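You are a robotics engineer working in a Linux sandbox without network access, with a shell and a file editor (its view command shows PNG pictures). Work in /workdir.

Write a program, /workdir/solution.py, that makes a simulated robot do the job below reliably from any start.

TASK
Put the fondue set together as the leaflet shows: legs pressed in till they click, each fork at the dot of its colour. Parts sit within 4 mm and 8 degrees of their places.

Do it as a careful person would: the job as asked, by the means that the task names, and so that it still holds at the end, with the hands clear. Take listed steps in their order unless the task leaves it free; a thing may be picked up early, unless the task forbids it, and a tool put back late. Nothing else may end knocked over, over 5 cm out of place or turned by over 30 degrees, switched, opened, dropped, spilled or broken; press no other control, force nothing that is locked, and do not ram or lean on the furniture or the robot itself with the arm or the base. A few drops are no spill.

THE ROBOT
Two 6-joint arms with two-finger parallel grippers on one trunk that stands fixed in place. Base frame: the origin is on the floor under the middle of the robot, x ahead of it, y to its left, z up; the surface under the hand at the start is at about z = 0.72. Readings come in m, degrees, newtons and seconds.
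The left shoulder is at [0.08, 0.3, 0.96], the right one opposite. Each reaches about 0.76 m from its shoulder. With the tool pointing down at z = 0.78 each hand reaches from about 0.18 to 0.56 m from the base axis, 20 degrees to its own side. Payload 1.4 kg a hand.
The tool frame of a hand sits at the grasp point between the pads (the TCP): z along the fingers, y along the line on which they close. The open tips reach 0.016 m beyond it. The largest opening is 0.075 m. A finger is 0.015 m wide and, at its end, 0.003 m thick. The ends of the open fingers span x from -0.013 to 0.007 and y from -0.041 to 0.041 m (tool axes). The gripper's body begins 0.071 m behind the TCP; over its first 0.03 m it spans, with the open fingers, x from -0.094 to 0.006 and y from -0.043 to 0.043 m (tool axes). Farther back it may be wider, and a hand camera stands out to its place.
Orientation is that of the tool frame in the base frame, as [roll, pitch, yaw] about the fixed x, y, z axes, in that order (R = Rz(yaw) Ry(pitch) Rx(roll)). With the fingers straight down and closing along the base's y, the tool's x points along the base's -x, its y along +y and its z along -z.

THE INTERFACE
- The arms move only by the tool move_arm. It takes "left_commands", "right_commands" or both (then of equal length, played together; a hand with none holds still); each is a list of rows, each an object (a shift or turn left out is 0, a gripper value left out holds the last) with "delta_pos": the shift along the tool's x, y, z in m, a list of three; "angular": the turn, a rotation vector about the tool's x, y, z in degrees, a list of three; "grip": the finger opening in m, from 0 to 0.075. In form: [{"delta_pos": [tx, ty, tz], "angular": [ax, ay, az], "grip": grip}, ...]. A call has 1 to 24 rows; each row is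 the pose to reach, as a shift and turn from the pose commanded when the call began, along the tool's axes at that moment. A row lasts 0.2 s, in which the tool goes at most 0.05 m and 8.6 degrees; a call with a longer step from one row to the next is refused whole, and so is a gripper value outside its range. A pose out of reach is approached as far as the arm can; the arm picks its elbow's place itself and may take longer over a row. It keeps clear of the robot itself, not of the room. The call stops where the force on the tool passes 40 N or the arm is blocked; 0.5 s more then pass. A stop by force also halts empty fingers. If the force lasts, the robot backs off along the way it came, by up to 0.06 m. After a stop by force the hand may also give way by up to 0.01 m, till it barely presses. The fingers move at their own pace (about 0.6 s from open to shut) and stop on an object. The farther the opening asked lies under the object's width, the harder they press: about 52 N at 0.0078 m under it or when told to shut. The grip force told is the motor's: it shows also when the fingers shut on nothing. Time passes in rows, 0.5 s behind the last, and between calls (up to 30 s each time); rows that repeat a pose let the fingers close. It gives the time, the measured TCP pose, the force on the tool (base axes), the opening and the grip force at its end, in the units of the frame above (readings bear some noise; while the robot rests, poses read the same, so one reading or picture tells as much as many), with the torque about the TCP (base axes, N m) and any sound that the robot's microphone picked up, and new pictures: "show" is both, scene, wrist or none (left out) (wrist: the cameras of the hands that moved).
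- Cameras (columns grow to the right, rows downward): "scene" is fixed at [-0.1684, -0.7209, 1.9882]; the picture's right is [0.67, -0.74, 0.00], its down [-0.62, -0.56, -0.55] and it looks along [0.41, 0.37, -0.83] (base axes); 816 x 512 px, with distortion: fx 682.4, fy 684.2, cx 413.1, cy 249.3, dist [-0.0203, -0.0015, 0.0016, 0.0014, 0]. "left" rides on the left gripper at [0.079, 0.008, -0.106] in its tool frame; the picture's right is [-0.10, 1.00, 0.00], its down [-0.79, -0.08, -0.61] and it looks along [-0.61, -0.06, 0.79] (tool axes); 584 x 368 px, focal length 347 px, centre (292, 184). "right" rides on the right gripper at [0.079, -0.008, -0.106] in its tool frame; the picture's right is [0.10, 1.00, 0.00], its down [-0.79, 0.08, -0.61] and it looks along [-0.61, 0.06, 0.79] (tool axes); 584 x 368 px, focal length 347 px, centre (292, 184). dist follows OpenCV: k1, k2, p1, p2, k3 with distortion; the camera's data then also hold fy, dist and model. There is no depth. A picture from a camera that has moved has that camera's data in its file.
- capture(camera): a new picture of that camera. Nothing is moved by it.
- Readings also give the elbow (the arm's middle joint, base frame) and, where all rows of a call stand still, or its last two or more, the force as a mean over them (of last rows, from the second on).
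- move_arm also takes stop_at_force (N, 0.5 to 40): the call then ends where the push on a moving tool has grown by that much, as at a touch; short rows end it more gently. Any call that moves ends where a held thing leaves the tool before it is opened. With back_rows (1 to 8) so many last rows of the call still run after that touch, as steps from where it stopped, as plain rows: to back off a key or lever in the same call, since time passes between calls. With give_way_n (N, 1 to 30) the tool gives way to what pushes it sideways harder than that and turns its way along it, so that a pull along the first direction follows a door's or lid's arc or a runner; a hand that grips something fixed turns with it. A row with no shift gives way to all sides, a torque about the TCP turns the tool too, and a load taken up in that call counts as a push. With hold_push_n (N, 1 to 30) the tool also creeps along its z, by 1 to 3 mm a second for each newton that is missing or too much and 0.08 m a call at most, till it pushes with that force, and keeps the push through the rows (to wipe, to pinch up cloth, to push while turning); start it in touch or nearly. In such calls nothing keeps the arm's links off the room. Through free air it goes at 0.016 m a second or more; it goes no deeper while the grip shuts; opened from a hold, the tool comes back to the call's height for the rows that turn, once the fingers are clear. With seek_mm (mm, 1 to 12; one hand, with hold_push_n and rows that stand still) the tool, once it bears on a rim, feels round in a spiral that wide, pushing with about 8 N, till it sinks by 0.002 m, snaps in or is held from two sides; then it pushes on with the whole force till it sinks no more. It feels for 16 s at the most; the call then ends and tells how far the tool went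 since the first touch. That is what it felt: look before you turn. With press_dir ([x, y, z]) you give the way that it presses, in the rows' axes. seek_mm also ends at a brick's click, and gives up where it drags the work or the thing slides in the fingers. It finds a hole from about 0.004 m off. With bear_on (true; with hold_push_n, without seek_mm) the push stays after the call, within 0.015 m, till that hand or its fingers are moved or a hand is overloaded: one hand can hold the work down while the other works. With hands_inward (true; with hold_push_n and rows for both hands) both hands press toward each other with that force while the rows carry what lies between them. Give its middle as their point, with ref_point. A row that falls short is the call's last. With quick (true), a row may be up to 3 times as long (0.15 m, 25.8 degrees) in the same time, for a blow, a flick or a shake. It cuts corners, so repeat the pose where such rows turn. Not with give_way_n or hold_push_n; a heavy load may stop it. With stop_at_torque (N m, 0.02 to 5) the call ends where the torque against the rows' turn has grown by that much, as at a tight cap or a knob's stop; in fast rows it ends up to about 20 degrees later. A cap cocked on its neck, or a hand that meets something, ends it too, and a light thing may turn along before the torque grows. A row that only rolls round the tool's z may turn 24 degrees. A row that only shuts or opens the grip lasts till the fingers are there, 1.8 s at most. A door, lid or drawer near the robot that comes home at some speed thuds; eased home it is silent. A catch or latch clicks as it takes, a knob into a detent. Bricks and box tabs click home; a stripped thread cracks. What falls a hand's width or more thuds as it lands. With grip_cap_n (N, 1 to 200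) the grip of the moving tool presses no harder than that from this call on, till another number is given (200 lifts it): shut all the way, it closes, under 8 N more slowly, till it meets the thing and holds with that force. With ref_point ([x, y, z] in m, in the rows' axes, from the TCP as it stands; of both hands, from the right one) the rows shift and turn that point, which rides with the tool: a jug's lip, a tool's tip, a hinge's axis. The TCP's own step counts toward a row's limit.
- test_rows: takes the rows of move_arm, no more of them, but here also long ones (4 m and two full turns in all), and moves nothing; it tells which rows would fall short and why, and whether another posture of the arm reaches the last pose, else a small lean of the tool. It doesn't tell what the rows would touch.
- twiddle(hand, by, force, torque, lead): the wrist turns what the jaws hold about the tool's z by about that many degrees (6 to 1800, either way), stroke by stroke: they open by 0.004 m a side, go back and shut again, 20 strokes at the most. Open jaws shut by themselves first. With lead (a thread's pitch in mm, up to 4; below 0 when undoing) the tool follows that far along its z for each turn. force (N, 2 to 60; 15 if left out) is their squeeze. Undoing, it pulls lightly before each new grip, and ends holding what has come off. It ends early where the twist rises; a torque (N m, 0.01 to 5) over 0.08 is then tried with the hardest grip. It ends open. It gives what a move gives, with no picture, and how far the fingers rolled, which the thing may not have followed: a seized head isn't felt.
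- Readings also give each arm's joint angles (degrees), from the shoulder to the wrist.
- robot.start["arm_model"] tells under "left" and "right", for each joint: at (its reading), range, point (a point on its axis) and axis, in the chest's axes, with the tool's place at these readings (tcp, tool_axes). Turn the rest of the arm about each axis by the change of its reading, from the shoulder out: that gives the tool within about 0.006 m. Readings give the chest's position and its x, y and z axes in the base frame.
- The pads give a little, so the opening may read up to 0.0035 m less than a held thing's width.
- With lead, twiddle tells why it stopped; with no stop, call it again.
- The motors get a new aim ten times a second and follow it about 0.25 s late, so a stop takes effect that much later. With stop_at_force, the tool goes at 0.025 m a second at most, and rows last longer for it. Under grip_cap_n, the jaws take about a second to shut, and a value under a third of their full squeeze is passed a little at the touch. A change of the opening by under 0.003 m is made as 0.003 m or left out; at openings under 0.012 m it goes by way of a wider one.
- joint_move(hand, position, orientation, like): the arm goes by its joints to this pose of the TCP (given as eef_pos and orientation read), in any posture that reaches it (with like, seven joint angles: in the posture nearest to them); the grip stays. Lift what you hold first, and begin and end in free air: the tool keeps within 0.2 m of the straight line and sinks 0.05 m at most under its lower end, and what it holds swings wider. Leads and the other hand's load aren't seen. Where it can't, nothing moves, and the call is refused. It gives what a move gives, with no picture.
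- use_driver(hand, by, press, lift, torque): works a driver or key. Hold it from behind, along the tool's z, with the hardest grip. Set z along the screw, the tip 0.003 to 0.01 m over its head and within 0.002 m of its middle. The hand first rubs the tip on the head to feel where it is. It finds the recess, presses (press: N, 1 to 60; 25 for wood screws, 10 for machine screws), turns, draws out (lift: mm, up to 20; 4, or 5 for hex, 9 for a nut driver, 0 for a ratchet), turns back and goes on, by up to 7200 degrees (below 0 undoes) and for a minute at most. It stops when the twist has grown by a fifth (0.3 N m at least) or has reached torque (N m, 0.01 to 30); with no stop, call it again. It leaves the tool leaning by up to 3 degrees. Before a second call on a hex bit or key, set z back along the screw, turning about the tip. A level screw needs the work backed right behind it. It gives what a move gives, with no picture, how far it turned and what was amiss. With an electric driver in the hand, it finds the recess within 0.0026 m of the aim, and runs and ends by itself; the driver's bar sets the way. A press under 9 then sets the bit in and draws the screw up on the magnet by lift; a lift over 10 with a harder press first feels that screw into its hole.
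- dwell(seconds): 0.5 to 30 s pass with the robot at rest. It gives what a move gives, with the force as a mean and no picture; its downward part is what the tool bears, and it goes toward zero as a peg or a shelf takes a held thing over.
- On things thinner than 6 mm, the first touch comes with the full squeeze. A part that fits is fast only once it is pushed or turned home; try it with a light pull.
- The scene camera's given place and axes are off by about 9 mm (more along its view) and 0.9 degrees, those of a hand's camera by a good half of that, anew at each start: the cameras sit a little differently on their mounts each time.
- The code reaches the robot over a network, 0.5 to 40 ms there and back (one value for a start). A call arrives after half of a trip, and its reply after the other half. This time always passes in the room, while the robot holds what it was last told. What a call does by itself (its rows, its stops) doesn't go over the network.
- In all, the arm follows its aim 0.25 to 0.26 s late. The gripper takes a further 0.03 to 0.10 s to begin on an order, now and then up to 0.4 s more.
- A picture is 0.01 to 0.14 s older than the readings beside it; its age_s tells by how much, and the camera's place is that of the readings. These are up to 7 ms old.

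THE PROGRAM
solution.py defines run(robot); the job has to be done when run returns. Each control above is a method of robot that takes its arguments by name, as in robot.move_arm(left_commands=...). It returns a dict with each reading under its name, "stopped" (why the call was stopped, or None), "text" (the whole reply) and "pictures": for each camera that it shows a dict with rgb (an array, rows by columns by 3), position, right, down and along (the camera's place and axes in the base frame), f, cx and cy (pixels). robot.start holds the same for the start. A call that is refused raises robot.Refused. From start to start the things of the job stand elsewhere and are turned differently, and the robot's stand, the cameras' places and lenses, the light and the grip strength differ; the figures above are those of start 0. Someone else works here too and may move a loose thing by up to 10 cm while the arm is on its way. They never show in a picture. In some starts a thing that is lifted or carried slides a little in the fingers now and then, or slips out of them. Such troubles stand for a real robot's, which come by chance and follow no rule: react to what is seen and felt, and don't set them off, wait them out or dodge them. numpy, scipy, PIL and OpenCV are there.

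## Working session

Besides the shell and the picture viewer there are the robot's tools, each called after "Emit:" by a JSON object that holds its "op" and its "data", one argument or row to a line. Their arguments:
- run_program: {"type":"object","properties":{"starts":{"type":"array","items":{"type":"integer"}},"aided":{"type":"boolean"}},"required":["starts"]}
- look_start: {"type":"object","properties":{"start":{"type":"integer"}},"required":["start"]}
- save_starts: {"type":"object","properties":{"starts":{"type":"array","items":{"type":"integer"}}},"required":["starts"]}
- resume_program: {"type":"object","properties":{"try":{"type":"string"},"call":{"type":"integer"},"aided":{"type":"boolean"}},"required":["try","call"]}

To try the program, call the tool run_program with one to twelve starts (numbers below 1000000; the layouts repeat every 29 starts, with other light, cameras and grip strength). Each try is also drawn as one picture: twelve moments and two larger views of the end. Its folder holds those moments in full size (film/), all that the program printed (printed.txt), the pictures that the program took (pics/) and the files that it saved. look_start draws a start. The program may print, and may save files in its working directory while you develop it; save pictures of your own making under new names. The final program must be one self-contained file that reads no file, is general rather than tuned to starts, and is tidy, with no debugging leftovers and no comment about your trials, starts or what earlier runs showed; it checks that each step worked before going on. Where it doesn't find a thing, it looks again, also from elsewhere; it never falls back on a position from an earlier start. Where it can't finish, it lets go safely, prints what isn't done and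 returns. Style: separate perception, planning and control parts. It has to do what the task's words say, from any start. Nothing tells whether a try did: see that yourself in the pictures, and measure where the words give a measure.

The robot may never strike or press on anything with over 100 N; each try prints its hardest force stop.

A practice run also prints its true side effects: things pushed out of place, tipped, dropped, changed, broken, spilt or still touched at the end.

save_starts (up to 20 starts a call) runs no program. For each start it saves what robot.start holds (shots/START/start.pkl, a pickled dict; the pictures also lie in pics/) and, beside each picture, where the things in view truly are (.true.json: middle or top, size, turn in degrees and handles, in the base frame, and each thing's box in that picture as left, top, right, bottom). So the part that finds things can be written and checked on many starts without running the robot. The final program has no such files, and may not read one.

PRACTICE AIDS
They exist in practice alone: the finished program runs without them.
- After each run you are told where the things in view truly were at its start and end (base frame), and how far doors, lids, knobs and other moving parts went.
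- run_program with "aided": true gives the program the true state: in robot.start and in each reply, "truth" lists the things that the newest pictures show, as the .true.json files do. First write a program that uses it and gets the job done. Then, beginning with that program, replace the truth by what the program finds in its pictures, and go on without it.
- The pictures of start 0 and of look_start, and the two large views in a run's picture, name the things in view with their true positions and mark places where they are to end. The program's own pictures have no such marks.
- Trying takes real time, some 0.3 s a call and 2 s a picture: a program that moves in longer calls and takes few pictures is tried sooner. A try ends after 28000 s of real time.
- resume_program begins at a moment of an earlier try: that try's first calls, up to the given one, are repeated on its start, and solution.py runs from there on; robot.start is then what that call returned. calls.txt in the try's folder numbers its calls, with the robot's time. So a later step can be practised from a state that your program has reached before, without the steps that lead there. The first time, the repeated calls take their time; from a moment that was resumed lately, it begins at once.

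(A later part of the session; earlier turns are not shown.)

```bash
cd /workdir; cat src/a_geometry.py src/b_arm.py
```

```text
import re
from copy import copy
from dataclasses import dataclass, field
from functools import cached_property
from itertools import combinations, permutations, product

import cv2
import numpy as np
from scipy.optimize import linear_sum_assignment
from scipy.sparse.csgraph import dijkstra
from scipy.spatial import ConvexHull
from scipy.spatial.transform import Rotation

# =============================================================================
# Geometry: poses are 4x4 matrices, lengths are in metres, angles in degrees
# =============================================================================

from devhooks import log, shot, checkpoint  # dev
MM = 0.001
UP = np.array([0.0, 0.0, 1.0])


def turn(vector):
    """Rotation matrix of a rotation vector given in degrees."""
    return cv2.Rodrigues(np.radians(np.asarray(vector, float)))[0]


def turn_of(R):
    """Rotation vector, in degrees, of a rotation matrix."""
    return Rotation.from_matrix(R).as_rotvec(degrees=True)


def _rotation(angle, i, j):
    R = np.tile(np.eye(3), np.shape(angle) + (1, 1))
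    R[..., i, i] = R[..., j, j] = np.cos(np.radians(angle))
    R[..., j, i] = np.sin(np.radians(angle))
    R[..., i, j] = -R[..., j, i]
    return R


def rot_x(angle):
    return _rotation(angle, 1, 2)


def rot_y(angle):
    return _rotation(angle, 2, 0)


def rot_z(angle):
    return _rotation(angle, 0, 1)


def pose(R=np.eye(3), p=(0, 0, 0)):
    T = np.zeros(np.broadcast_shapes(np.shape(R)[:-2], np.shape(p)[:-1]) + (4, 4))
    T[..., :3, :3], T[..., :3, 3], T[..., 3, 3] = R, p, 1
    return T


def inverse(T):
    return np.linalg.inv(T)


def apply(T, points):
    """Points carried by a pose, or by each of a stack of poses."""
    return np.asarray(points) @ np.swapaxes(T[..., :3, :3], -1, -2) + (T[:3, 3] if T.ndim == 2 else T[:, None, :3, 3])


def shifted(T, shift):
    return pose(T[..., :3, :3], T[..., :3, 3] + shift)


def raised(T, height):
    return shifted(T, UP * height)


def nudged(T, step):
    """T after a step: a shift and a turn (radians) about its origin, both in world axes."""
    return pose(cv2.Rodrigues(np.asarray(step[3:], float))[0] @ T[:3, :3], T[:3, 3] + step[:3])


def step_between(A, B):
    """The step that nudges A to B."""
    return np.r_[B[:3, 3] - A[:3, 3], np.radians(turn_of(B[:3, :3] @ A[:3, :3].T))]


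def between(A, B, share):
    return nudged(A, step_between(A, B) * share)


def apart(A, B):
    """The distance and the angle between two poses."""
    step = step_between(A, B)
    return norm(step[:3]), np.degrees(norm(step[3:]))


def norm(v, axis=None):
    return np.linalg.norm(v, axis=axis)


def unit(v):
    return v / np.maximum(np.linalg.norm(v, axis=-1, keepdims=True), 1e-12)


def wrap(angle, period=360.0):
    return (angle + period / 2) % period - period / 2


def bearing(v):
    return np.degrees(np.arctan2(v[..., 1], v[..., 0]))


def heading(angle):
    return rot_z(angle)[..., 0]


def yaw_of(T):
    return bearing(T[:3, 0])


def tilt_of(T):
    return np.degrees(np.arccos(np.clip(T[2, 2], -1, 1)))


def align(a, b):
    """The least rotation that takes direction a to direction b."""
    a, b = unit(np.asarray(a, float)), unit(np.asarray(b, float))
    axis = np.cross(a, b)
    if norm(axis) < 1e-9:
        return np.eye(3) if a @ b > 0 else turn(180 * unit(np.cross(a, [0.3, 0.5, 0.8])))
    return turn(unit(axis) * np.degrees(np.arctan2(norm(axis), a @ b)))


def lattice(reach, step, axes=np.eye(3)):
    """Shifts on a grid that reaches so far along each of the axes."""
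    ticks = [np.arange(-np.floor(r / s + 1e-6), np.floor(r / s + 1e-6) + 1) * s
             for r, s in zip(np.broadcast_to(reach, 3), np.broadcast_to(step, 3))]
    return np.stack(np.meshgrid(*ticks, indexing="ij"), -1).reshape(-1, 3) @ np.transpose(axes)


class Body:
    """Something with a shape and a pose."""

    def __init__(self, shape, T, name=""):
        self.shape, self.pose, self.name = shape, T, name

    def at(self, T):
        return Body(self.shape, T, self.name)

    @property
    def place(self):
        return self.pose[:3, 3]

    @property
    def middle(self):
        return apply(self.pose, self.shape.bounds.mean(0))

    @property
    def skin(self):
        return apply(self.pose, self.shape.skin)


class Shape:
    """A rigid body made of tubes and convex blocks, with the edges that a camera can see on it.

    The builder methods take millimetres; everything else is in metres.
    """

    def __init__(self):
        self.tubes, self.blocks, self.walls = [], [], []
        self.points, self.tangents = np.zeros((0, 3)), np.zeros((0, 3))
        self.spacing = np.zeros(0)

    def _edge(self, points, tangents, length):
        self.points = np.vstack([self.points, points])
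        self.tangents = np.vstack([self.tangents, tangents])
        self.spacing = np.r_[self.spacing, np.full(len(points), length / len(points))]
        return self

    def circle(self, z, r, at=(0, 0), frame=np.eye(4), arc=(0, 360)):
        span = np.radians(arc[1] - arc[0])
        count = 8 * int(np.clip(round(span * r / 18), 2, 12))
        a = np.radians(arc[0]) + span * (np.arange(count) + 0.5) / count
        points = np.c_[at[0] + r * np.cos(a), at[1] + r * np.sin(a), np.full(count, z)] * MM
        tangents = np.c_[-np.sin(a), np.cos(a), 0 * a]
        return self._edge(apply(frame, points), tangents @ frame[:3, :3].T, span * r * MM)

    def line(self, *corners, frame=np.eye(4)):
        corners = apply(frame, np.array(corners, float) * MM)
        for a, b in zip(corners, corners[1:]):
            count = 4 * int(np.clip(round(norm(b - a) / 0.012), 1, 10))
            along = (np.arange(count)[:, None] + 0.5) / count
            self._edge(a + (b - a) * along, np.tile(unit(b - a), (count, 1)), norm(b - a))
        return self

    def tube(self, z, r, hole=0, at=(0, 0), frame=np.eye(4), edges="TtBw"):
        """A cone or cylinder over the heights z. Edges: T/B outer top/bottom, t/b inner, w wall."""
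        r, hole = np.broadcast_to(r, 2), np.broadcast_to(hole, 2)
        for letter, height, radius in zip("BTbt", [*z, *z], [*r, *hole]):
            if letter in edges and radius > 0:
                self.circle(height, radius, at, frame)
        centred = frame @ pose(p=(at[0] * MM, at[1] * MM, 0))
        self.tubes.append((inverse(centred), np.r_[z, r, hole] * MM))
        if "w" in edges:
            self.walls.append((centred, np.r_[z, r] * MM))
        return self

    def block(self, corners, frame=np.eye(4)):
        corners = apply(frame, np.array(corners, float) * MM)
        planes = np.unique(ConvexHull(corners).equations.round(7), axis=0)
        self.blocks.append((planes, corners))
        return self

    def box(self, x, y, z, frame=np.eye(4), edges=True):
        corners = list(product(x, y, z))
        if edges:
            for i, bit in product(range(8), (1, 2, 4)):
                if not i & bit:
                    self.line(corners[i], corners[i | bit], frame=frame)
        return self.block(corners, frame)

    def joined(self, shape, frame):
        """Adds another shape at a pose."""
        self.tubes += [(back @ inverse(frame), sizes) for back, sizes in shape.tubes]
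        self.walls += [(frame @ centred, sizes) for centred, sizes in shape.walls]
        self.points = np.vstack([self.points, apply(frame, shape.points)])
        self.tangents = np.vstack([self.tangents, shape.tangents @ frame[:3, :3].T])
        self.spacing = np.r_[self.spacing, shape.spacing]
        for _, corners in shape.blocks:
            self.block(corners / MM, frame)
        return self

    @cached_property
    def skin(self):
        """Points all over the outside of the body."""
        points = []
        for frame, (z0, z1, r0, r1, _, _) in self.tubes:
            for share in np.linspace(0, 1, 2 + int((z1 - z0) / 0.012)):
                r = r0 + (r1 - r0) * share
                a = np.linspace(0, 2 * np.pi, 4 + int(r / 0.0015), endpoint=False)
                ring = np.c_[r * np.cos(a), r * np.sin(a), 0 * a + z0 + (z1 - z0) * share]
                points.append(apply(inverse(frame), ring))
        for _, corners in self.blocks:
            points += [np.linspace(a, b, 2 + int(norm(b - a) / 0.015)) for a, b in combinations(corners, 2)]
        return np.unique(np.vstack(points).round(5), axis=0)

    @cached_property
    def bounds(self):
        return np.array([self.skin.min(0) - MM, self.skin.max(0) + MM])

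    @cached_property
    def radius(self):
        """The radius of a ball round the body's middle that holds it."""
        return norm(self.skin - self.bounds.mean(0), axis=1).max() + MM

    def outline(self, eye):
        """Edge points, their tangents and spacing, with the walls' outlines as seen from the eye."""
        points, tangents, spacing = [self.points], [self.tangents], [self.spacing]
        for frame, (z0, z1, r0, r1) in self.walls:
            e = (eye - frame[:3, 3]) @ frame[:3, :3]
            cosine = (r0 + (r1 - r0) * (e[2] - z0) / (z1 - z0)) / max(np.hypot(e[0], e[1]), 1e-6)
            if abs(cosine) > 0.97:
                continue
            count = int(np.clip((z1 - z0) / 0.002, 3, 30))
            along = (np.arange(count)[:, None] + 0.5) / count
            for side in (1, -1):
                out = heading(bearing(e) + side * np.degrees(np.arccos(cosine)))
                a, b = apply(frame, [out * r0 + UP * z0, out * r1 + UP * z1])
                points.append(a + (b - a) * along)
                tangents.append(np.tile(unit(b - a), (count, 1)))
                spacing.append(np.full(count, (z1 - z0) / count))
        return np.vstack(points), np.vstack(tangents), np.concatenate(spacing)

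    def hides(self, eye, points, grow=-0.3 * MM):
        """Which points lie behind this body, grown by a margin, as seen from the eye."""
        hidden = np.zeros(len(points), bool)
        for frame, (z0, z1, r0, r1, h0, h1) in self.tubes:
            p = apply(frame, points)
            d = apply(frame, eye) - p
            dz = np.where(np.abs(d[:, 2]) < 1e-9, 1e-9, d[:, 2])
            ta, tb = (z0 - grow - p[:, 2]) / dz, (z1 + grow - p[:, 2]) / dz
            t0, t1 = np.maximum(np.minimum(ta, tb), 0), np.minimum(np.maximum(ta, tb), 1)
            slope = (r1 - r0) / (z1 - z0)
            r, dr = r0 + grow + slope * (p[:, 2] - z0), slope * dz
            a = d[:, 0] ** 2 + d[:, 1] ** 2 - dr ** 2
            b = p[:, 0] * d[:, 0] + p[:, 1] * d[:, 1] - r * dr
            t = np.array([t0, t1, np.clip(-b / np.where(np.abs(a) < 1e-12, 1e-12, a), t0, t1)])
            radial = np.hypot(p[:, 0] + t * d[:, 0], p[:, 1] + t * d[:, 1])
            hit = (t0 < t1) & (radial < r + t * dr).any(0)
            if h0 or h1:
                hit &= (radial > h0 - grow + (h1 - h0) * (p[:, 2] + t * dz - z0) / (z1 - z0)).any(0)
            hidden |= hit
        for planes, _ in self.blocks:
            outside = points @ planes[:, :3].T + planes[:, 3] - grow
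            rate = (eye - points) @ planes[:, :3].T
            t = -outside / np.where(np.abs(rate) < 1e-12, 1e-12, rate)
            enter = np.where(rate <= -1e-12, t, 0).max(1, initial=0)
            leave = np.where(rate > -1e-12, t, 1).min(1, initial=1)
            hidden |= enter < leave
        return hidden

    def distance(self, points):
        """Distance from each point to the body, below zero inside it."""
        best = np.full(len(points), np.inf)
        for frame, (z0, z1, r0, r1, h0, h1) in self.tubes:
            p = apply(frame, points)
            share = np.clip((p[:, 2] - z0) / (z1 - z0), 0, 1)
            radial = np.hypot(p[:, 0], p[:, 1])
            across = radial - r0 - (r1 - r0) * share
            if h0 or h1:
                across = np.maximum(across, h0 + (h1 - h0) * share - radial)
            along = np.maximum(z0 - p[:, 2], p[:, 2] - z1)
            outside = np.hypot(np.maximum(across, 0), np.maximum(along, 0))
            best = np.minimum(best, outside + np.minimum(np.maximum(across, along), 0))
        for planes, _ in self.blocks:
            outside = points @ planes[:, :3].T + planes[:, 3]
            worst = outside.max(1)
            if len(planes) == 6:
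                worst = np.where(worst > 0, norm(np.maximum(outside, 0), axis=1), worst)
            best = np.minimum(best, worst)
        return best
from a_geometry import *

# =============================================================================
# The robot: kinematics, the shape of a hand, and the errors of its readings
# =============================================================================

SIDES = ("left", "right")
SIGN = {"left": -1, "right": 1}
SHOULDER = {"left": np.array([0.06, 0.3, 0.96]), "right": np.array([0.06, -0.3, 0.96])}
JOINT_LOW = np.array([-148, -88, 2, -88, 2, -118.0])
JOINT_HIGH = np.array([173, 118, 175, 88, 178, 118.0])
SHOULDER_OUT, UPPER_ARM, FOREARM, WRIST = 0.02, 0.264, np.array([0.245, 0, 0.06]), 0.0739
WRIST_TO_TCP = np.array([0.0437, 0, 0.1664])
FINGERS_DOWN = np.diag([-1.0, 1.0, -1.0])
OPEN = 0.075
CAMERA_MOUNT = {"left": pose(turn([-28.47, -31.38, 91.60]), [0.0794, 0.0081, -0.106]),
                "right": pose(turn([-30.58, -27.78, 81.25]), [0.0790, -0.0078, -0.106])}


def other(side):
    return "left" if side == "right" else "right"


def attitude(azimuth, tilt, roll=0.0):
    """Fingers leaning out by tilt toward the azimuth; without roll they close level."""
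    return rot_z(azimuth) @ rot_y(-tilt) @ rot_z(roll) @ FINGERS_DOWN


def forward(side, q):
    """The tool's pose, the places of shoulder, elbow and both wrist joints, and the wrist's axes."""
    s, q = SIGN[side], np.moveaxis(np.asarray(q, float), -1, 0)
    swing = rot_z(s * q[0])
    wrist = swing @ rot_y(q[1] + q[2] + q[3] - 180)
    links = [swing[..., 0] * SHOULDER_OUT, (swing @ rot_y(q[1]))[..., 2] * UPPER_ARM,
             swing @ rot_y(q[1] + q[2] - 90) @ FOREARM, -WRIST * wrist[..., 2]]
    places = SHOULDER[side] + np.cumsum(links, 0)
    R = wrist @ rot_x(-s * (q[4] - 90)) @ rot_z(-s * q[5]) @ FINGERS_DOWN
    return pose(R, places[-1] + R @ WRIST_TO_TCP), places, wrist


def solve(side, T):
    """Joint angles for a tool pose, and the degrees that they have to spare (below zero: out of reach)."""
    s, R = SIGN[side], T[..., :3, :3]
    w = T[..., :3, 3] - R @ WRIST_TO_TCP - SHOULDER[side]
    swing = bearing(w)
    M = rot_z(-swing) @ R @ FINGERS_DOWN
    pitch = np.arctan2(M[..., 0, 2], M[..., 2, 2])
    r, z = np.hypot(w[..., 0], w[..., 1]) - SHOULDER_OUT + WRIST * np.sin(pitch), w[..., 2] + WRIST * np.cos(pitch)
    fore = np.hypot(FOREARM[0], FOREARM[2])
    cosine = (r * r + z * z - UPPER_ARM ** 2 - fore ** 2) / (2 * UPPER_ARM * fore)
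    bend = np.arccos(np.clip(cosine, -1, 1))
    lift = np.arctan2(r, z) - np.arctan2(fore * np.sin(bend), UPPER_ARM + fore * np.cos(bend))
    elbow = bend + np.arctan2(FOREARM[2], FOREARM[0])
    q = np.degrees(np.stack([np.radians(s * swing), lift, elbow, pitch + np.pi - lift - elbow,
                             np.pi / 2 + s * np.arcsin(np.clip(M[..., 1, 2], -1, 1)),
                             -s * np.arctan2(M[..., 1, 0], M[..., 1, 1])], -1))
    slack = np.minimum(q - JOINT_LOW, JOINT_HIGH - q).min(-1)
    return q, np.minimum(slack, (UPPER_ARM + fore - np.hypot(r, z)) / MM + 1.5)


def finger_outline(gap):
    """The edges of the fingers that the hand's own camera sees."""
    shape = Shape()
    for s in (1, -1):
        def at(*corners):
            return [(x, s * (gap / MM / 2 + y), z) for x, y, z in corners]
        shape.line(*at((5.5, 0, 15.4), (-5, 0, 15.5), (-17.3, 0, 1.8), (-43.3, 0, -38.4)))
        shape.line(*at((5.5, 0, 15.4), (5.5, 2.6, 15.4), (7, 6.5, -13.2), (8.7, 21.8, -54.2)))
        shape.block(at((3.5, 0, 14), (-5, 0, 14), (-17, 0, 1), (-43, 0, -39), (3, 0, -57), (3, 2, 5), (3, 15, -57)))
    return shape.box((-90, 7), (-70, 70), (-80, -65), edges=False)


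def hand_solid(gap, whole=False):
    """What a hand hides: its fingers and their slide, and with whole also its motor and camera."""
    shape, half = Shape(), gap / MM / 2
    for s in (1, -1):
        def at(*corners):
            return [(x, s * (half + y), z) for x, y, z in corners]
        waist = [(7, 6.5, -13.2), (7, 0, -13.2), (-27, 0, -13.2)]
        shape.block(at((5.5, 0, 15.6), (-5, 0, 15.6), (5.5, 2.6, 15.6), (-17.3, 0, 1.8), *waist))
        shape.block(at((8.7, 22, -54.2), (9, 24, -66), (9, 0, -66), (-62, 0, -66), (-62, 15, -66), *waist))
    width = max(half + 26, 45)
    shape.box((-94, 10), (-width, width), (-100, -64), edges=False)
    if whole:
        shape.tube((-200, -100), 33, at=(-45, 0), edges="").box((-15, 104), (-24, 24), (-136, -96), edges=False)
    return shape


FINGER_PROFILE = np.array([(5.5, 15.6), (-5, 15.6), (-18, 2), (-35, -18), (-52, -31), (-75, -42), (-96, -46),
                           (-96, -66), (9, -66), (7, -13)], float)       # x and z in the tool's frame, mm


def _finger_points():
    """Points on one finger whose pad lies at y = 0."""
    rim = [np.linspace(a, b, 1 + int(norm(b - a) / (4 if max(a[1], b[1]) > 0 else 8)), endpoint=False)
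           for a, b in zip(FINGER_PROFILE, np.roll(FINGER_PROFILE, -1, 0))]
    face = [(x, z) for x in range(-1, -90, -8) for z in (9, 2, -6, -14, -24, -34, -46)
            if cv2.pointPolygonTest(FINGER_PROFILE.astype(np.float32), (x, z), True) > 3]
    x, z = np.vstack([*rim, face]).T
    thickness = np.interp(z, (-66, -54, -13, 15.6), (25, 22, 6.5, 2.6))
    return np.vstack([np.c_[x, 0 * x, z], np.c_[x, thickness, z]]) * MM


def _hand_balls():
    """Centres and radii of the balls that cover a hand without its fingers."""
    slide = [(x, y, -70, 15) for x in np.linspace(-84, -3, 6) for y in np.linspace(-32, 32, 5)]
    motor = [(-45, 0, z, 32) for z in range(-95, -200, -20)]
    stick = [(x, 0, -122, 10) for x in range(-10, 80, 10)]
    camera = [(*(np.array([79.2, 0, -106]) + rot_y(-38) @ corner), 5)
              for corner in product((-7.5, 0, 7.5), (-16, -5, 5, 16), (-18, -4))]
    return np.array([*slide, *motor, *stick, *camera]) * MM


FINGER_POINTS, HAND_BALLS = _finger_points(), _hand_balls()


def hand_balls(gap):
    """Rows of x, y, z and radius that cover a hand with this opening, in the tool's frame."""
    finger = np.c_[FINGER_POINTS + (0, gap / 2, 0), np.zeros(len(FINGER_POINTS))]
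    return np.vstack([finger, finger * (1, -1, 1, 1), HAND_BALLS])


def arm_balls(side, q):
    """For each row of joint angles, the balls that cover the arm from the elbow to the wrist's motor."""
    _, (_, elbow, knuckle, wrist), axes = forward(side, q)
    centres = [elbow + (knuckle - elbow) * share for share in np.linspace(0, 1, 7)]
    centres += [(knuckle + wrist) / 2, wrist + axes[..., 0] * 0.05, wrist + axes[..., 0] * 0.075]
    centres = np.stack(centres, -2)
    return np.concatenate([centres, np.full(centres.shape[:-1] + (1,), 0.038)], -1)


TRUNK = Body(Shape().box((-100, 168), (-440, 440), (783, 858), edges=False)
             .tube((830, 2000), 40, at=(-40, 0), edges="")
             .tube((830, 1010), 70, at=(60, 300), edges="")
             .tube((830, 1010), 70, at=(60, -300), edges=""), np.eye(4), "trunk")


def arm_body(side, reading, tool, gap, margin=0.0):
    """The whole arm as one body, for the other arm to keep clear of and as a screen to its camera."""
    shape = hand_solid(gap, whole=True)
    _, places, axes = forward(side, solve(side, reading)[0])
    ends = apply(inverse(reading), [*places, places[-1] + axes[:, 0] * 0.095])
    for a, b in zip(ends, ends[1:]):
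        shape.tube((-25, norm(b - a) / MM + 10), 40 + margin / MM, frame=pose(align(UP, b - a), a), edges="")
    if margin:
        shape.box((-96 - margin / MM, 100 + margin / MM), np.array([-1, 1]) * (gap / 2 + 0.025 + margin) / MM,
                  (-135, -60), edges=False)
    return Body(shape, tool, side + " arm")


class Calibration:
    """Learns, from pictures of a known body, where one hand truly is for each reading."""

    SCATTER = np.r_[[0.8 * MM] * 3, np.radians([0.15] * 3)]    # what the model cannot explain
    OFFSETS = np.array([0.5, 0.35, 0.25, 3.0, 1.5, 2.8])       # how far the joints' zeros may be off
    SAG = np.array([0, -1.2, 0, -4.9, -7.9, 0])                # degrees that a joint gives for a metre of lever
    FOOTING = np.array([[2.25, 0, 0, 4.12, -0.66, 0.08], [-6.97, 0, 0, 0.1, 3.02, -0.57],
                        [-0.79, 0, 0, -0.48, -0.1, 0.15]])     # mm that the readings' origin moves with each zero

    def __init__(self, side):
        self.side = side
        self.mount = CAMERA_MOUNT[side]
        self.weights = np.eye(self.basis(forward(side, [0, 0, 90, 60, 90, 0])[0]).shape[1])[0]
        self.sightings = []

    def basis(self, T):
        """Pose errors: first the usual one, then those from joint zeros, sag, footing, links and the camera's seat."""
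        q = solve(self.side, T)[0]
        s, R, shoulder = SIGN[self.side], T[:3, :3], SHOULDER[self.side]
        _, places, wrist = forward(self.side, q)
        axes = np.array([s * UP, wrist[:, 1], wrist[:, 1], wrist[:, 1], -s * wrist[:, 0], s * R[:, 2]])
        origins = np.array([shoulder, *places, places[-1]])

        def turns(origin, axes):
            return np.radians(np.vstack([np.cross(axes, T[:3, 3] - origin).T, np.transpose(axes)]))

        def shifts(columns):
            return np.vstack([columns * MM, 0 * columns])

        joints, tilts, mirror = turns(origins, axes), turns(shoulder, np.eye(3)[:2]), np.diag([1.0, s, 1.0])
        sag = joints * np.cross(axes, apply(T, [-0.03, 0, -0.1]) - origins)[:, 2]
        usual = sag @ self.SAG - 1.02 * tilts[:, 1] + shifts(mirror) @ (-1.3, -1.5, -1.8)
        links = [rot_z(s * q[0]) @ rot_y(angle) for angle in (q[1], q[1] + q[2])] + [wrist]
        return np.column_stack([usual, (joints + shifts(mirror @ self.FOOTING)) * self.OFFSETS, sag[:, 1:5] * (0.4, 0.4, 1.5, 5),
                                shifts(np.eye(3)) * 1.2, tilts * 0.25, *(shifts(link) * 0.35 for link in links),
                                shifts(R) * 0.6, turns(apply(T, self.mount[:3, 3]), R.T) * 0.18])

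    def truth(self, reading):
        return nudged(reading, self.basis(reading) @ self.weights)

    def reading(self, truth):
        T = truth
        for _ in range(3):
            T = nudged(truth, -self.basis(T) @ self.weights)
        return T

    def note(self, reading, camera, covariance):
        """Records that the camera was found at this pose, so surely, at this reading."""
        truth = camera @ inverse(self.mount)
        doubt = 3 * carried(truth[:3, 3] - camera[:3, 3]) @ covariance @ carried(truth[:3, 3] - camera[:3, 3]).T
        white = np.linalg.inv(np.linalg.cholesky(doubt + np.diag(self.SCATTER ** 2)))
        self.sightings.append([white, self.basis(reading), reading, truth])


def carried(lever):
    """Turns the step of a pose into the step of a point that rides with it at this lever."""
    carry = np.eye(6)
    carry[:3, 3:] = np.cross(np.eye(3), lever).T
    return carry


def learn(calibrations, landmark=None):
    """Fits the arms' errors to their sightings, trusting the odd ones less.

    A landmark, on which all sightings were taken, is shifted and turned on the table to suit them.
    """
    size = len(calibrations[0].weights) - 1
    total = size * len(calibrations) + 3
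    rows = []
    for n, calibration in enumerate(calibrations):
        for white, basis, reading, truth in calibration.sightings:
            A = np.zeros((6, total))
            A[:, n * size:(n + 1) * size] = basis[:, 1:]
            if landmark:
                A[:, -3:] = -carried(truth[:3, 3] - landmark.place)[:, [0, 1, 5]] * (0.03, 0.03, 0.1)
            rows.append((white @ A, white @ (step_between(reading, truth) - basis[:, 0])))
    if not rows:
        return
    A, y = (np.array(column) for column in zip(*rows))
    trust = np.ones(len(rows))
    for _ in range(5):
        weighted = (A * trust[:, None, None]).reshape(-1, total)
        x = np.linalg.solve(np.eye(total) + weighted.T @ A.reshape(-1, total), weighted.T @ y.ravel())
        trust = 1 / (1 + (norm(A @ x - y, axis=1) / 4) ** 4)
    for n, calibration in enumerate(calibrations):
        calibration.weights = np.r_[1, x[n * size:(n + 1) * size]]
    if landmark:
        before, landmark.pose = landmark.pose, nudged(landmark.pose, [0.03 * x[-3], 0.03 * x[-2], 0, 0, 0, 0.1 * x[-1]])
        for calibration in calibrations:
            for sighting in calibration.sightings:
                sighting[3] = landmark.pose @ inverse(before) @ sighting[3]
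```

```bash
cd /workdir; cat src/c_models.py
```

```text
from b_arm import *

# =============================================================================
# The fondue set: the shapes of its parts, how they may be gripped, where they belong
# =============================================================================

TABLE, MAT = 0.720, 0.729                 # heights of the table and of the mat that the parts come on
BOARD, RAIL, RACK = 17.6, 140.0, 121.5    # mm: tops of the base's board, of its rail and of the fork rack
CENTRE = (-17.5, 0.0)                     # mm in the base's frame, whose x points at the rail
SOCKETS = [tuple(CENTRE + 68.2 * heading(a)[:2]) for a in (0, 120, 240)]
CUP_RINGS = [(x, y) for y in (-113.4, 113.4) for x in (-19.5, -104.9)]
PITCH = [36.1 * (k - 2.5) for k in range(6)]
HOLES, DOTS = [(123.7, y) for y in PITCH], [(112.3, y) for y in PITCH]
LEG_SHOULDER, FORK_TIP, FORK_TOP = 84.7, -114.5, 83.0
HANDLE_BEARING = 155.0                    # the pot's handle in the leaflet's view from above


def base_shape():
    shape, x, y = Shape(), 142.6, 147.5
    for s, z in product((1, -1), (0, BOARD)):
        shape.line((s * x, 20 - y, z), (s * x, y - 20, z)).line((20 - x, s * y, z), (x - 20, s * y, z))
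    shape.box((-x, x), (-y, y), (0, BOARD), edges=False)
    shape.tube((BOARD, BOARD + 5.3), 30.8, 27.5, CENTRE, edges="TtBb")
    for at in CUP_RINGS:
        shape.tube((BOARD, BOARD + 4.2), 26.8, 23.65, at, edges="TtBb")
    for at in SOCKETS:
        shape.tube((BOARD, BOARD + 15.2), 10.6, 6.5, at)
    shape.box((106.5, 134.7), (-125.6, 125.6), (128.5, RAIL))
    for side in ((111.8, 123.3), (-123.3, -111.8)):
        shape.box((111.8, 130.1), side, (BOARD, 128.5))
    for hole, dot in zip(HOLES, DOTS):
        shape.circle(RAIL, 4, hole).circle(RAIL + 0.3, 5, dot)
    return shape


def rack_shape():
    shape = Shape().box((-125.2, 125.2), (-13.2, 13.2), (109.5, RACK))
    for side in ((111, 122.6), (-122.6, -111)):
        shape.box(side, (-9.2, 9.2), (0, 109.5))
    return shape


def ring_shape():
    shape = Shape().tube((0, 12.3), 51.6, 45.2, edges="TtBbw")
    for angle in (0, 120, 240):
        frame = pose(rot_z(angle))
        shape.tube((0, 8.5), 8.7, 4.2, (68, 0), frame).box((50.6, 60.5), (-4.8, 4.8), (0, 8.5), frame, edges=False)
        for y in (4.8, -4.8):
            shape.line((52, y, 8.5), (59, y, 8.5), frame=frame)
    return shape


def handle_shape():
    frame = pose(rot_y(90), (0.066, 0, 0.0565))
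    return Shape().tube((0, 19.3), 5, frame=frame, edges="w").tube((19.3, 82), (7.7, 9.9), frame=frame, edges="TBw")


def pot_shape():
    return (Shape().tube((17, 76.3), 66.3, 63.6, edges="Ttbw").tube((6, 17), (55, 66.3), edges="")
            .tube((0, 6), 44, edges="").joined(HANDLE, np.eye(4)))


def guard_shape():
    return (Shape().tube((0, 3.8), 61, 55, edges="").tube((3.8, 6.4), 68.5, 55, edges="TB")
            .tube((6.4, 9), (68.5, 39.5), (55, 37), edges="").tube((7, 23.1), 39.5, 37.1, edges="Ttbw"))


BASE, RACK_SHAPE, HANDLE = base_shape(), rack_shape(), handle_shape()
BASE_BULK = base_shape().box((111.8, 130.1), (-112, 112), (BOARD, 128.5), edges=False)   # no reaching under the rail
HOLDER = Shape().tube((0, 19), 11.9, 6.75)
LEAFLET = (Shape().line((0, -214, 0), (0, 214, 0), (0, 214, 303), (0, -214, 303), (0, -214, 0), frame=pose(rot_y(28.4)))
           .box((0, 20), (-214, 214), (0, 303), pose(rot_y(28.4)), edges=False))
# These are in the rack's frame: the rack and the legs' holders are fixed to the mat.
MAT_SHAPE = Shape().box((-139, 220), (-21, 885), (-9, 0), edges=False)
TABLE_TOP = Shape().box((-164, 700), (-300, 925), (-20, 40), edges=False)
NEXT_TABLE = Shape().box((-50, 800), (985, 1500), (-20, 100), edges=False)
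HOLDERS_AT = (0.19, 0.804, 0)


@dataclass
class Grip:
    """A way to hold a part: the tool's pose in the part's frame, and the width between the pads."""
    tool: np.ndarray
    width: float
    cost: float


def pinch(point, azimuth, tilt, level, short=0.0):
    """The tool's pose when the fingers' lowest corner is level with a point (mm) of the part.

    The upright line through that point crosses the middle of the pads so many mm higher up, or
    lies beyond their middle by short.
    """
    R = attitude(0, tilt)
    u, _, v = R @ np.insert(FINGER_PROFILE, 1, 0, axis=1).T
    share = (v.min() + level - v) / (np.roll(v, -1) - v + 1e-9)
    crossings = (u + share * (np.roll(u, -1) - u))[(share >= 0) & (share < 1)]
    middle = max(crossings.mean(), crossings.max() - 12)
    return pose(rot_z(azimuth) @ R, (np.array(point) - rot_z(azimuth) @ (middle + short, 0, v.min())) * MM)


def grips_across(width, heights, level, tilts, lean_cost, shorts=(0,)):
    """Grips across a round part; heights maps each height of the fingertips to its cost."""
    return [Grip(pinch((0, 0, z), 0, tilt, level(z), short), width * MM,
                 cost + lean_cost * ((tilt - 10) / 30) ** 2 + 0.25 * short)
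            for z, cost in heights.items() for tilt in tilts for short in shorts if not short or tilt >= 40]


def grips_on_wall(radius, width, z, level, angles, tilts, lean_cost):
    """Grips with one finger inside a round wall and one outside."""
    return [Grip(pinch(radius * heading(angle) + UP * z, angle + way, tilt, level), width * MM,
                 lean_cost * ((tilt - 10) / 30) ** 2)
            for angle in angles for way in (90, -90) for tilt in tilts]


@dataclass(eq=False)
class Kind:
    """A kind of part."""
    name: str
    shape: Shape
    grips: list
    turns: np.ndarray     # the turns about its axis that leave it looking the same
    depth: float          # how far it goes down into its place
    play: float           # how far off it may be and still go in
    colours: dict         # the least share that each of its colours has in a picture of it
    count: int = 1


ROUND = np.arange(0, 360, 10.0)
TILTS = (-50, -40, -30, -20, -10, 0, 10, 20, 30, 40, 45, 50, 54, 57, 60)
LEANS = (-10, 5, 20, 35, 45)
KINDS = {kind.name: kind for kind in (
    Kind("burner", Shape().tube((0, 30), 25.9, 22.3).tube((0, 5), 22.3, edges="T"),
         grips_across(51.8, {10: 0, 17: 0.4}, lambda z: 8, TILTS, 0.5, (0, 8, 15)), ROUND, 5.3 * MM, 1.6 * MM,
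         {"grey": 0.06}),
    Kind("tin", Shape().tube((0, 35.2), 21.35, edges="TBw").circle(35.4, 18.9),
         grips_across(42.7, {26.5: 0, 23: 0.8}, lambda z: 5, TILTS, 0.8), ROUND, 25 * MM, 1.0 * MM, {"blue": 0.12}),
    Kind("cover", Shape().tube((0, 24.7), 29.5, 26.5, edges="TBw").tube((23.7, 26.7), 28.5, 11.55, edges="Ttb"),
         grips_across(59, {6: 0, 13: 0.4}, lambda z: 8, TILTS, 0.8, (0, 8)), ROUND, 8 * MM, 0.7 * MM, {"brass": 0.4}),
    Kind("snuffer", Shape().tube((0, 4.5), 10, edges="").tube((4.5, 7.3), 19.6, edges="TBw")
         .tube((7.3, 26), 7.3, edges="TBw"),
         grips_across(14.6, {11: 0, 15: 0.5}, lambda z: 7, TILTS, 0.5), ROUND, 4.5 * MM, 1.5 * MM, {"grey": 0.25}),
    Kind("leg", Shape().tube((0, LEG_SHOULDER), 5.7, edges="TBw").tube((LEG_SHOULDER, 96.3), 2.95, edges="Tw"),
         grips_across(11.4, {45: 0, 57: 0.1, 68: 0.4}, lambda z: 10, TILTS, 0.3), ROUND, 15.2 * MM, 0.8 * MM,
         {"black": 0.4}, 3),
    Kind("cup", Shape().tube((0, 34.4), (20.5, 26.8), (17.4, 24)).tube((0, 4.6), 17.9, edges="T"),
         grips_across(53, {19: 0, 24: 0.5}, lambda z: 34 - z, TILTS, 0.3, (0, 8, 15, 21)), ROUND, 4.2 * MM, 3 * MM,
         {"green": 0.1, "grey": 0}, 4),
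    Kind("fork", Shape().tube((0, FORK_TOP - 1.5), (6.6, 6.9), edges="TBw").circle(65.2, 6.9)
         .tube((FORK_TIP + 20, 0), 1.5, edges="w").tube((FORK_TIP, FORK_TIP + 20), 2.5, edges=""),
         grips_across(13.6, {18: 0.1, 33: 0, 48: 0.2}, lambda z: 10, (20, 30, 40, 50, 55, 60, 65, 70), 0.1),
         ROUND, -FORK_TIP * MM, 1.2 * MM, {"orange": 0.15}, 6),
    Kind("ring", ring_shape(), grips_on_wall(48.4, 6.4, 2.5, 9.8, (35, 48, 60, 72, 85), LEANS, 0.6),
         np.array([0, 120, 240.0]), 11.6 * MM, 1.2 * MM, {"black": 0.3}),
    Kind("pot", pot_shape(), grips_on_wall(65, 2.7, 53, 23, range(40, 321, 20), LEANS, 0.6),
         np.array([0.0]), 6 * MM, 1.2 * MM, {"grey": 0.1, "orange": 0.05}),
    Kind("guard", guard_shape(), grips_on_wall(38.3, 2.4, 12, 11, (0,), LEANS, 0.6), ROUND, 3.8 * MM, 1.5 * MM,
         {"grey": 0.25}))}


FORKS_IN_RACK = [pose(p=(x * MM, 0, RACK * MM)) for x in PITCH]
HOLDERS_IN_ROW = [pose(p=(0, y * MM, 0)) for y in (-50, 0, 50)]
FULL_RACK, FULL_HOLDERS = rack_shape(), Shape()
for _frame in FORKS_IN_RACK:
    FULL_RACK.joined(KINDS["fork"].shape, _frame)
for _frame in HOLDERS_IN_ROW:
    FULL_HOLDERS.joined(HOLDER, _frame).joined(KINDS["leg"].shape, _frame)


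class Part(Body):
    """One part of the set."""

    def __init__(self, kind, T, stuck=0.0):
        super().__init__(kind.shape, T, kind.name)
        self.kind = kind
        self.seat = None          # where it sits, once it is in its place
        self.tint = None          # of a fork's cap
        self.stuck = stuck        # how far it has to be drawn along its axis to come free


def on_base(base, at, z, angle=0.0):
    """The pose of something that stands at this point (mm) of the base."""
    return base.pose @ pose(rot_z(angle), np.r_[at, z] * MM)


@dataclass(eq=False)
class Seat:
    """The place of one part: on the base or on another part, at a point (mm) and a turn in the base's axes."""
    kind: Kind
    base: Body
    bearer: Body
    at: tuple
    angle: float = 0.0
    wants: Part = None    # the part that belongs here, where not any of its kind will do

    @property
    def clear(self):
        """How far over this place a part is free of all that stands there; the tin stands out of the burner."""
        return self.kind.depth + (0.015 if self.kind.name == "cover" else 0.004)

    @property
    def pose(self):
        return pose(self.base.pose[:3, :3], self.bearer.place) @ pose(rot_z(self.angle), np.multiply(self.at, MM))


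STEPS = {"burner": (None, [(*CENTRE, BOARD)]),
         "tin": ("burner", [(0, 0, 5)]),
         "cover": ("burner", [(0, 0, 22)]),
         "snuffer": ("cover", [(0, 0, 22.2)]),
         "leg": (None, [(*at, BOARD) for at in SOCKETS]),
         "cup": (None, [(*at, BOARD) for at in CUP_RINGS]),
         "fork": (None, [(*at, RAIL) for at in HOLES]),
         "ring": (None, [(*CENTRE, BOARD + LEG_SHOULDER)]),
         "pot": ("ring", [(0, 0, 6.3)]),
         "guard": ("pot", [(0, 0, 72.5)])}      # the leaflet's steps: what each kind of part sits on, and where


class Scene:
    """What is known of the things on the table."""

    def __init__(self):
        self.base = self.rack = self.leaflet = None
        self.holders, self.parts = [], []

    def named(self, name):
        return [part for part in self.parts if part.name == name]

    def things(self, *without):
        """The bodies that a camera can see."""
        return [body for body in (self.base, self.rack, self.leaflet, *self.holders, *self.parts)
                if body and body not in without]

    def seats(self, name):
        """The places for the parts of one kind."""
        bearer, points = STEPS[name]
        return [Seat(KINDS[name], self.base, self.named(bearer)[0] if bearer else self.base, point,
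                     HANDLE_BEARING * (name == "pot")) for point in points]

    def assembly(self):
        return [self.base, *(part for part in self.parts if part.seat)]

    def missing(self):
        """The kinds of which not all parts have been found."""
        return [kind for kind in KINDS.values() if len(self.named(kind.name)) < kind.count]

    def ground(self, points):
        """The height of the table, the mat or the board at each of these points."""
        heights = np.full(len(points), TABLE)
        for body, shape, top in ((self.rack, MAT_SHAPE, MAT), (self.base, BASE, MAT + BOARD * MM)):
            if body:
                local = apply(inverse(body.pose), points)[:, :2]
                heights[((local > shape.bounds[0, :2]) & (local < shape.bounds[1, :2])).all(1)] = top
        return heights

    def obstacles(self, *without):
        """The bodies that a hand has to keep clear of."""
        bodies = [Body(BASE_BULK, body.pose, body.name) if body is self.base else body for body in self.things(*without)]
        return bodies + [Body(shape, self.rack.pose) for shape in (MAT_SHAPE, NEXT_TABLE) if self.rack]
```

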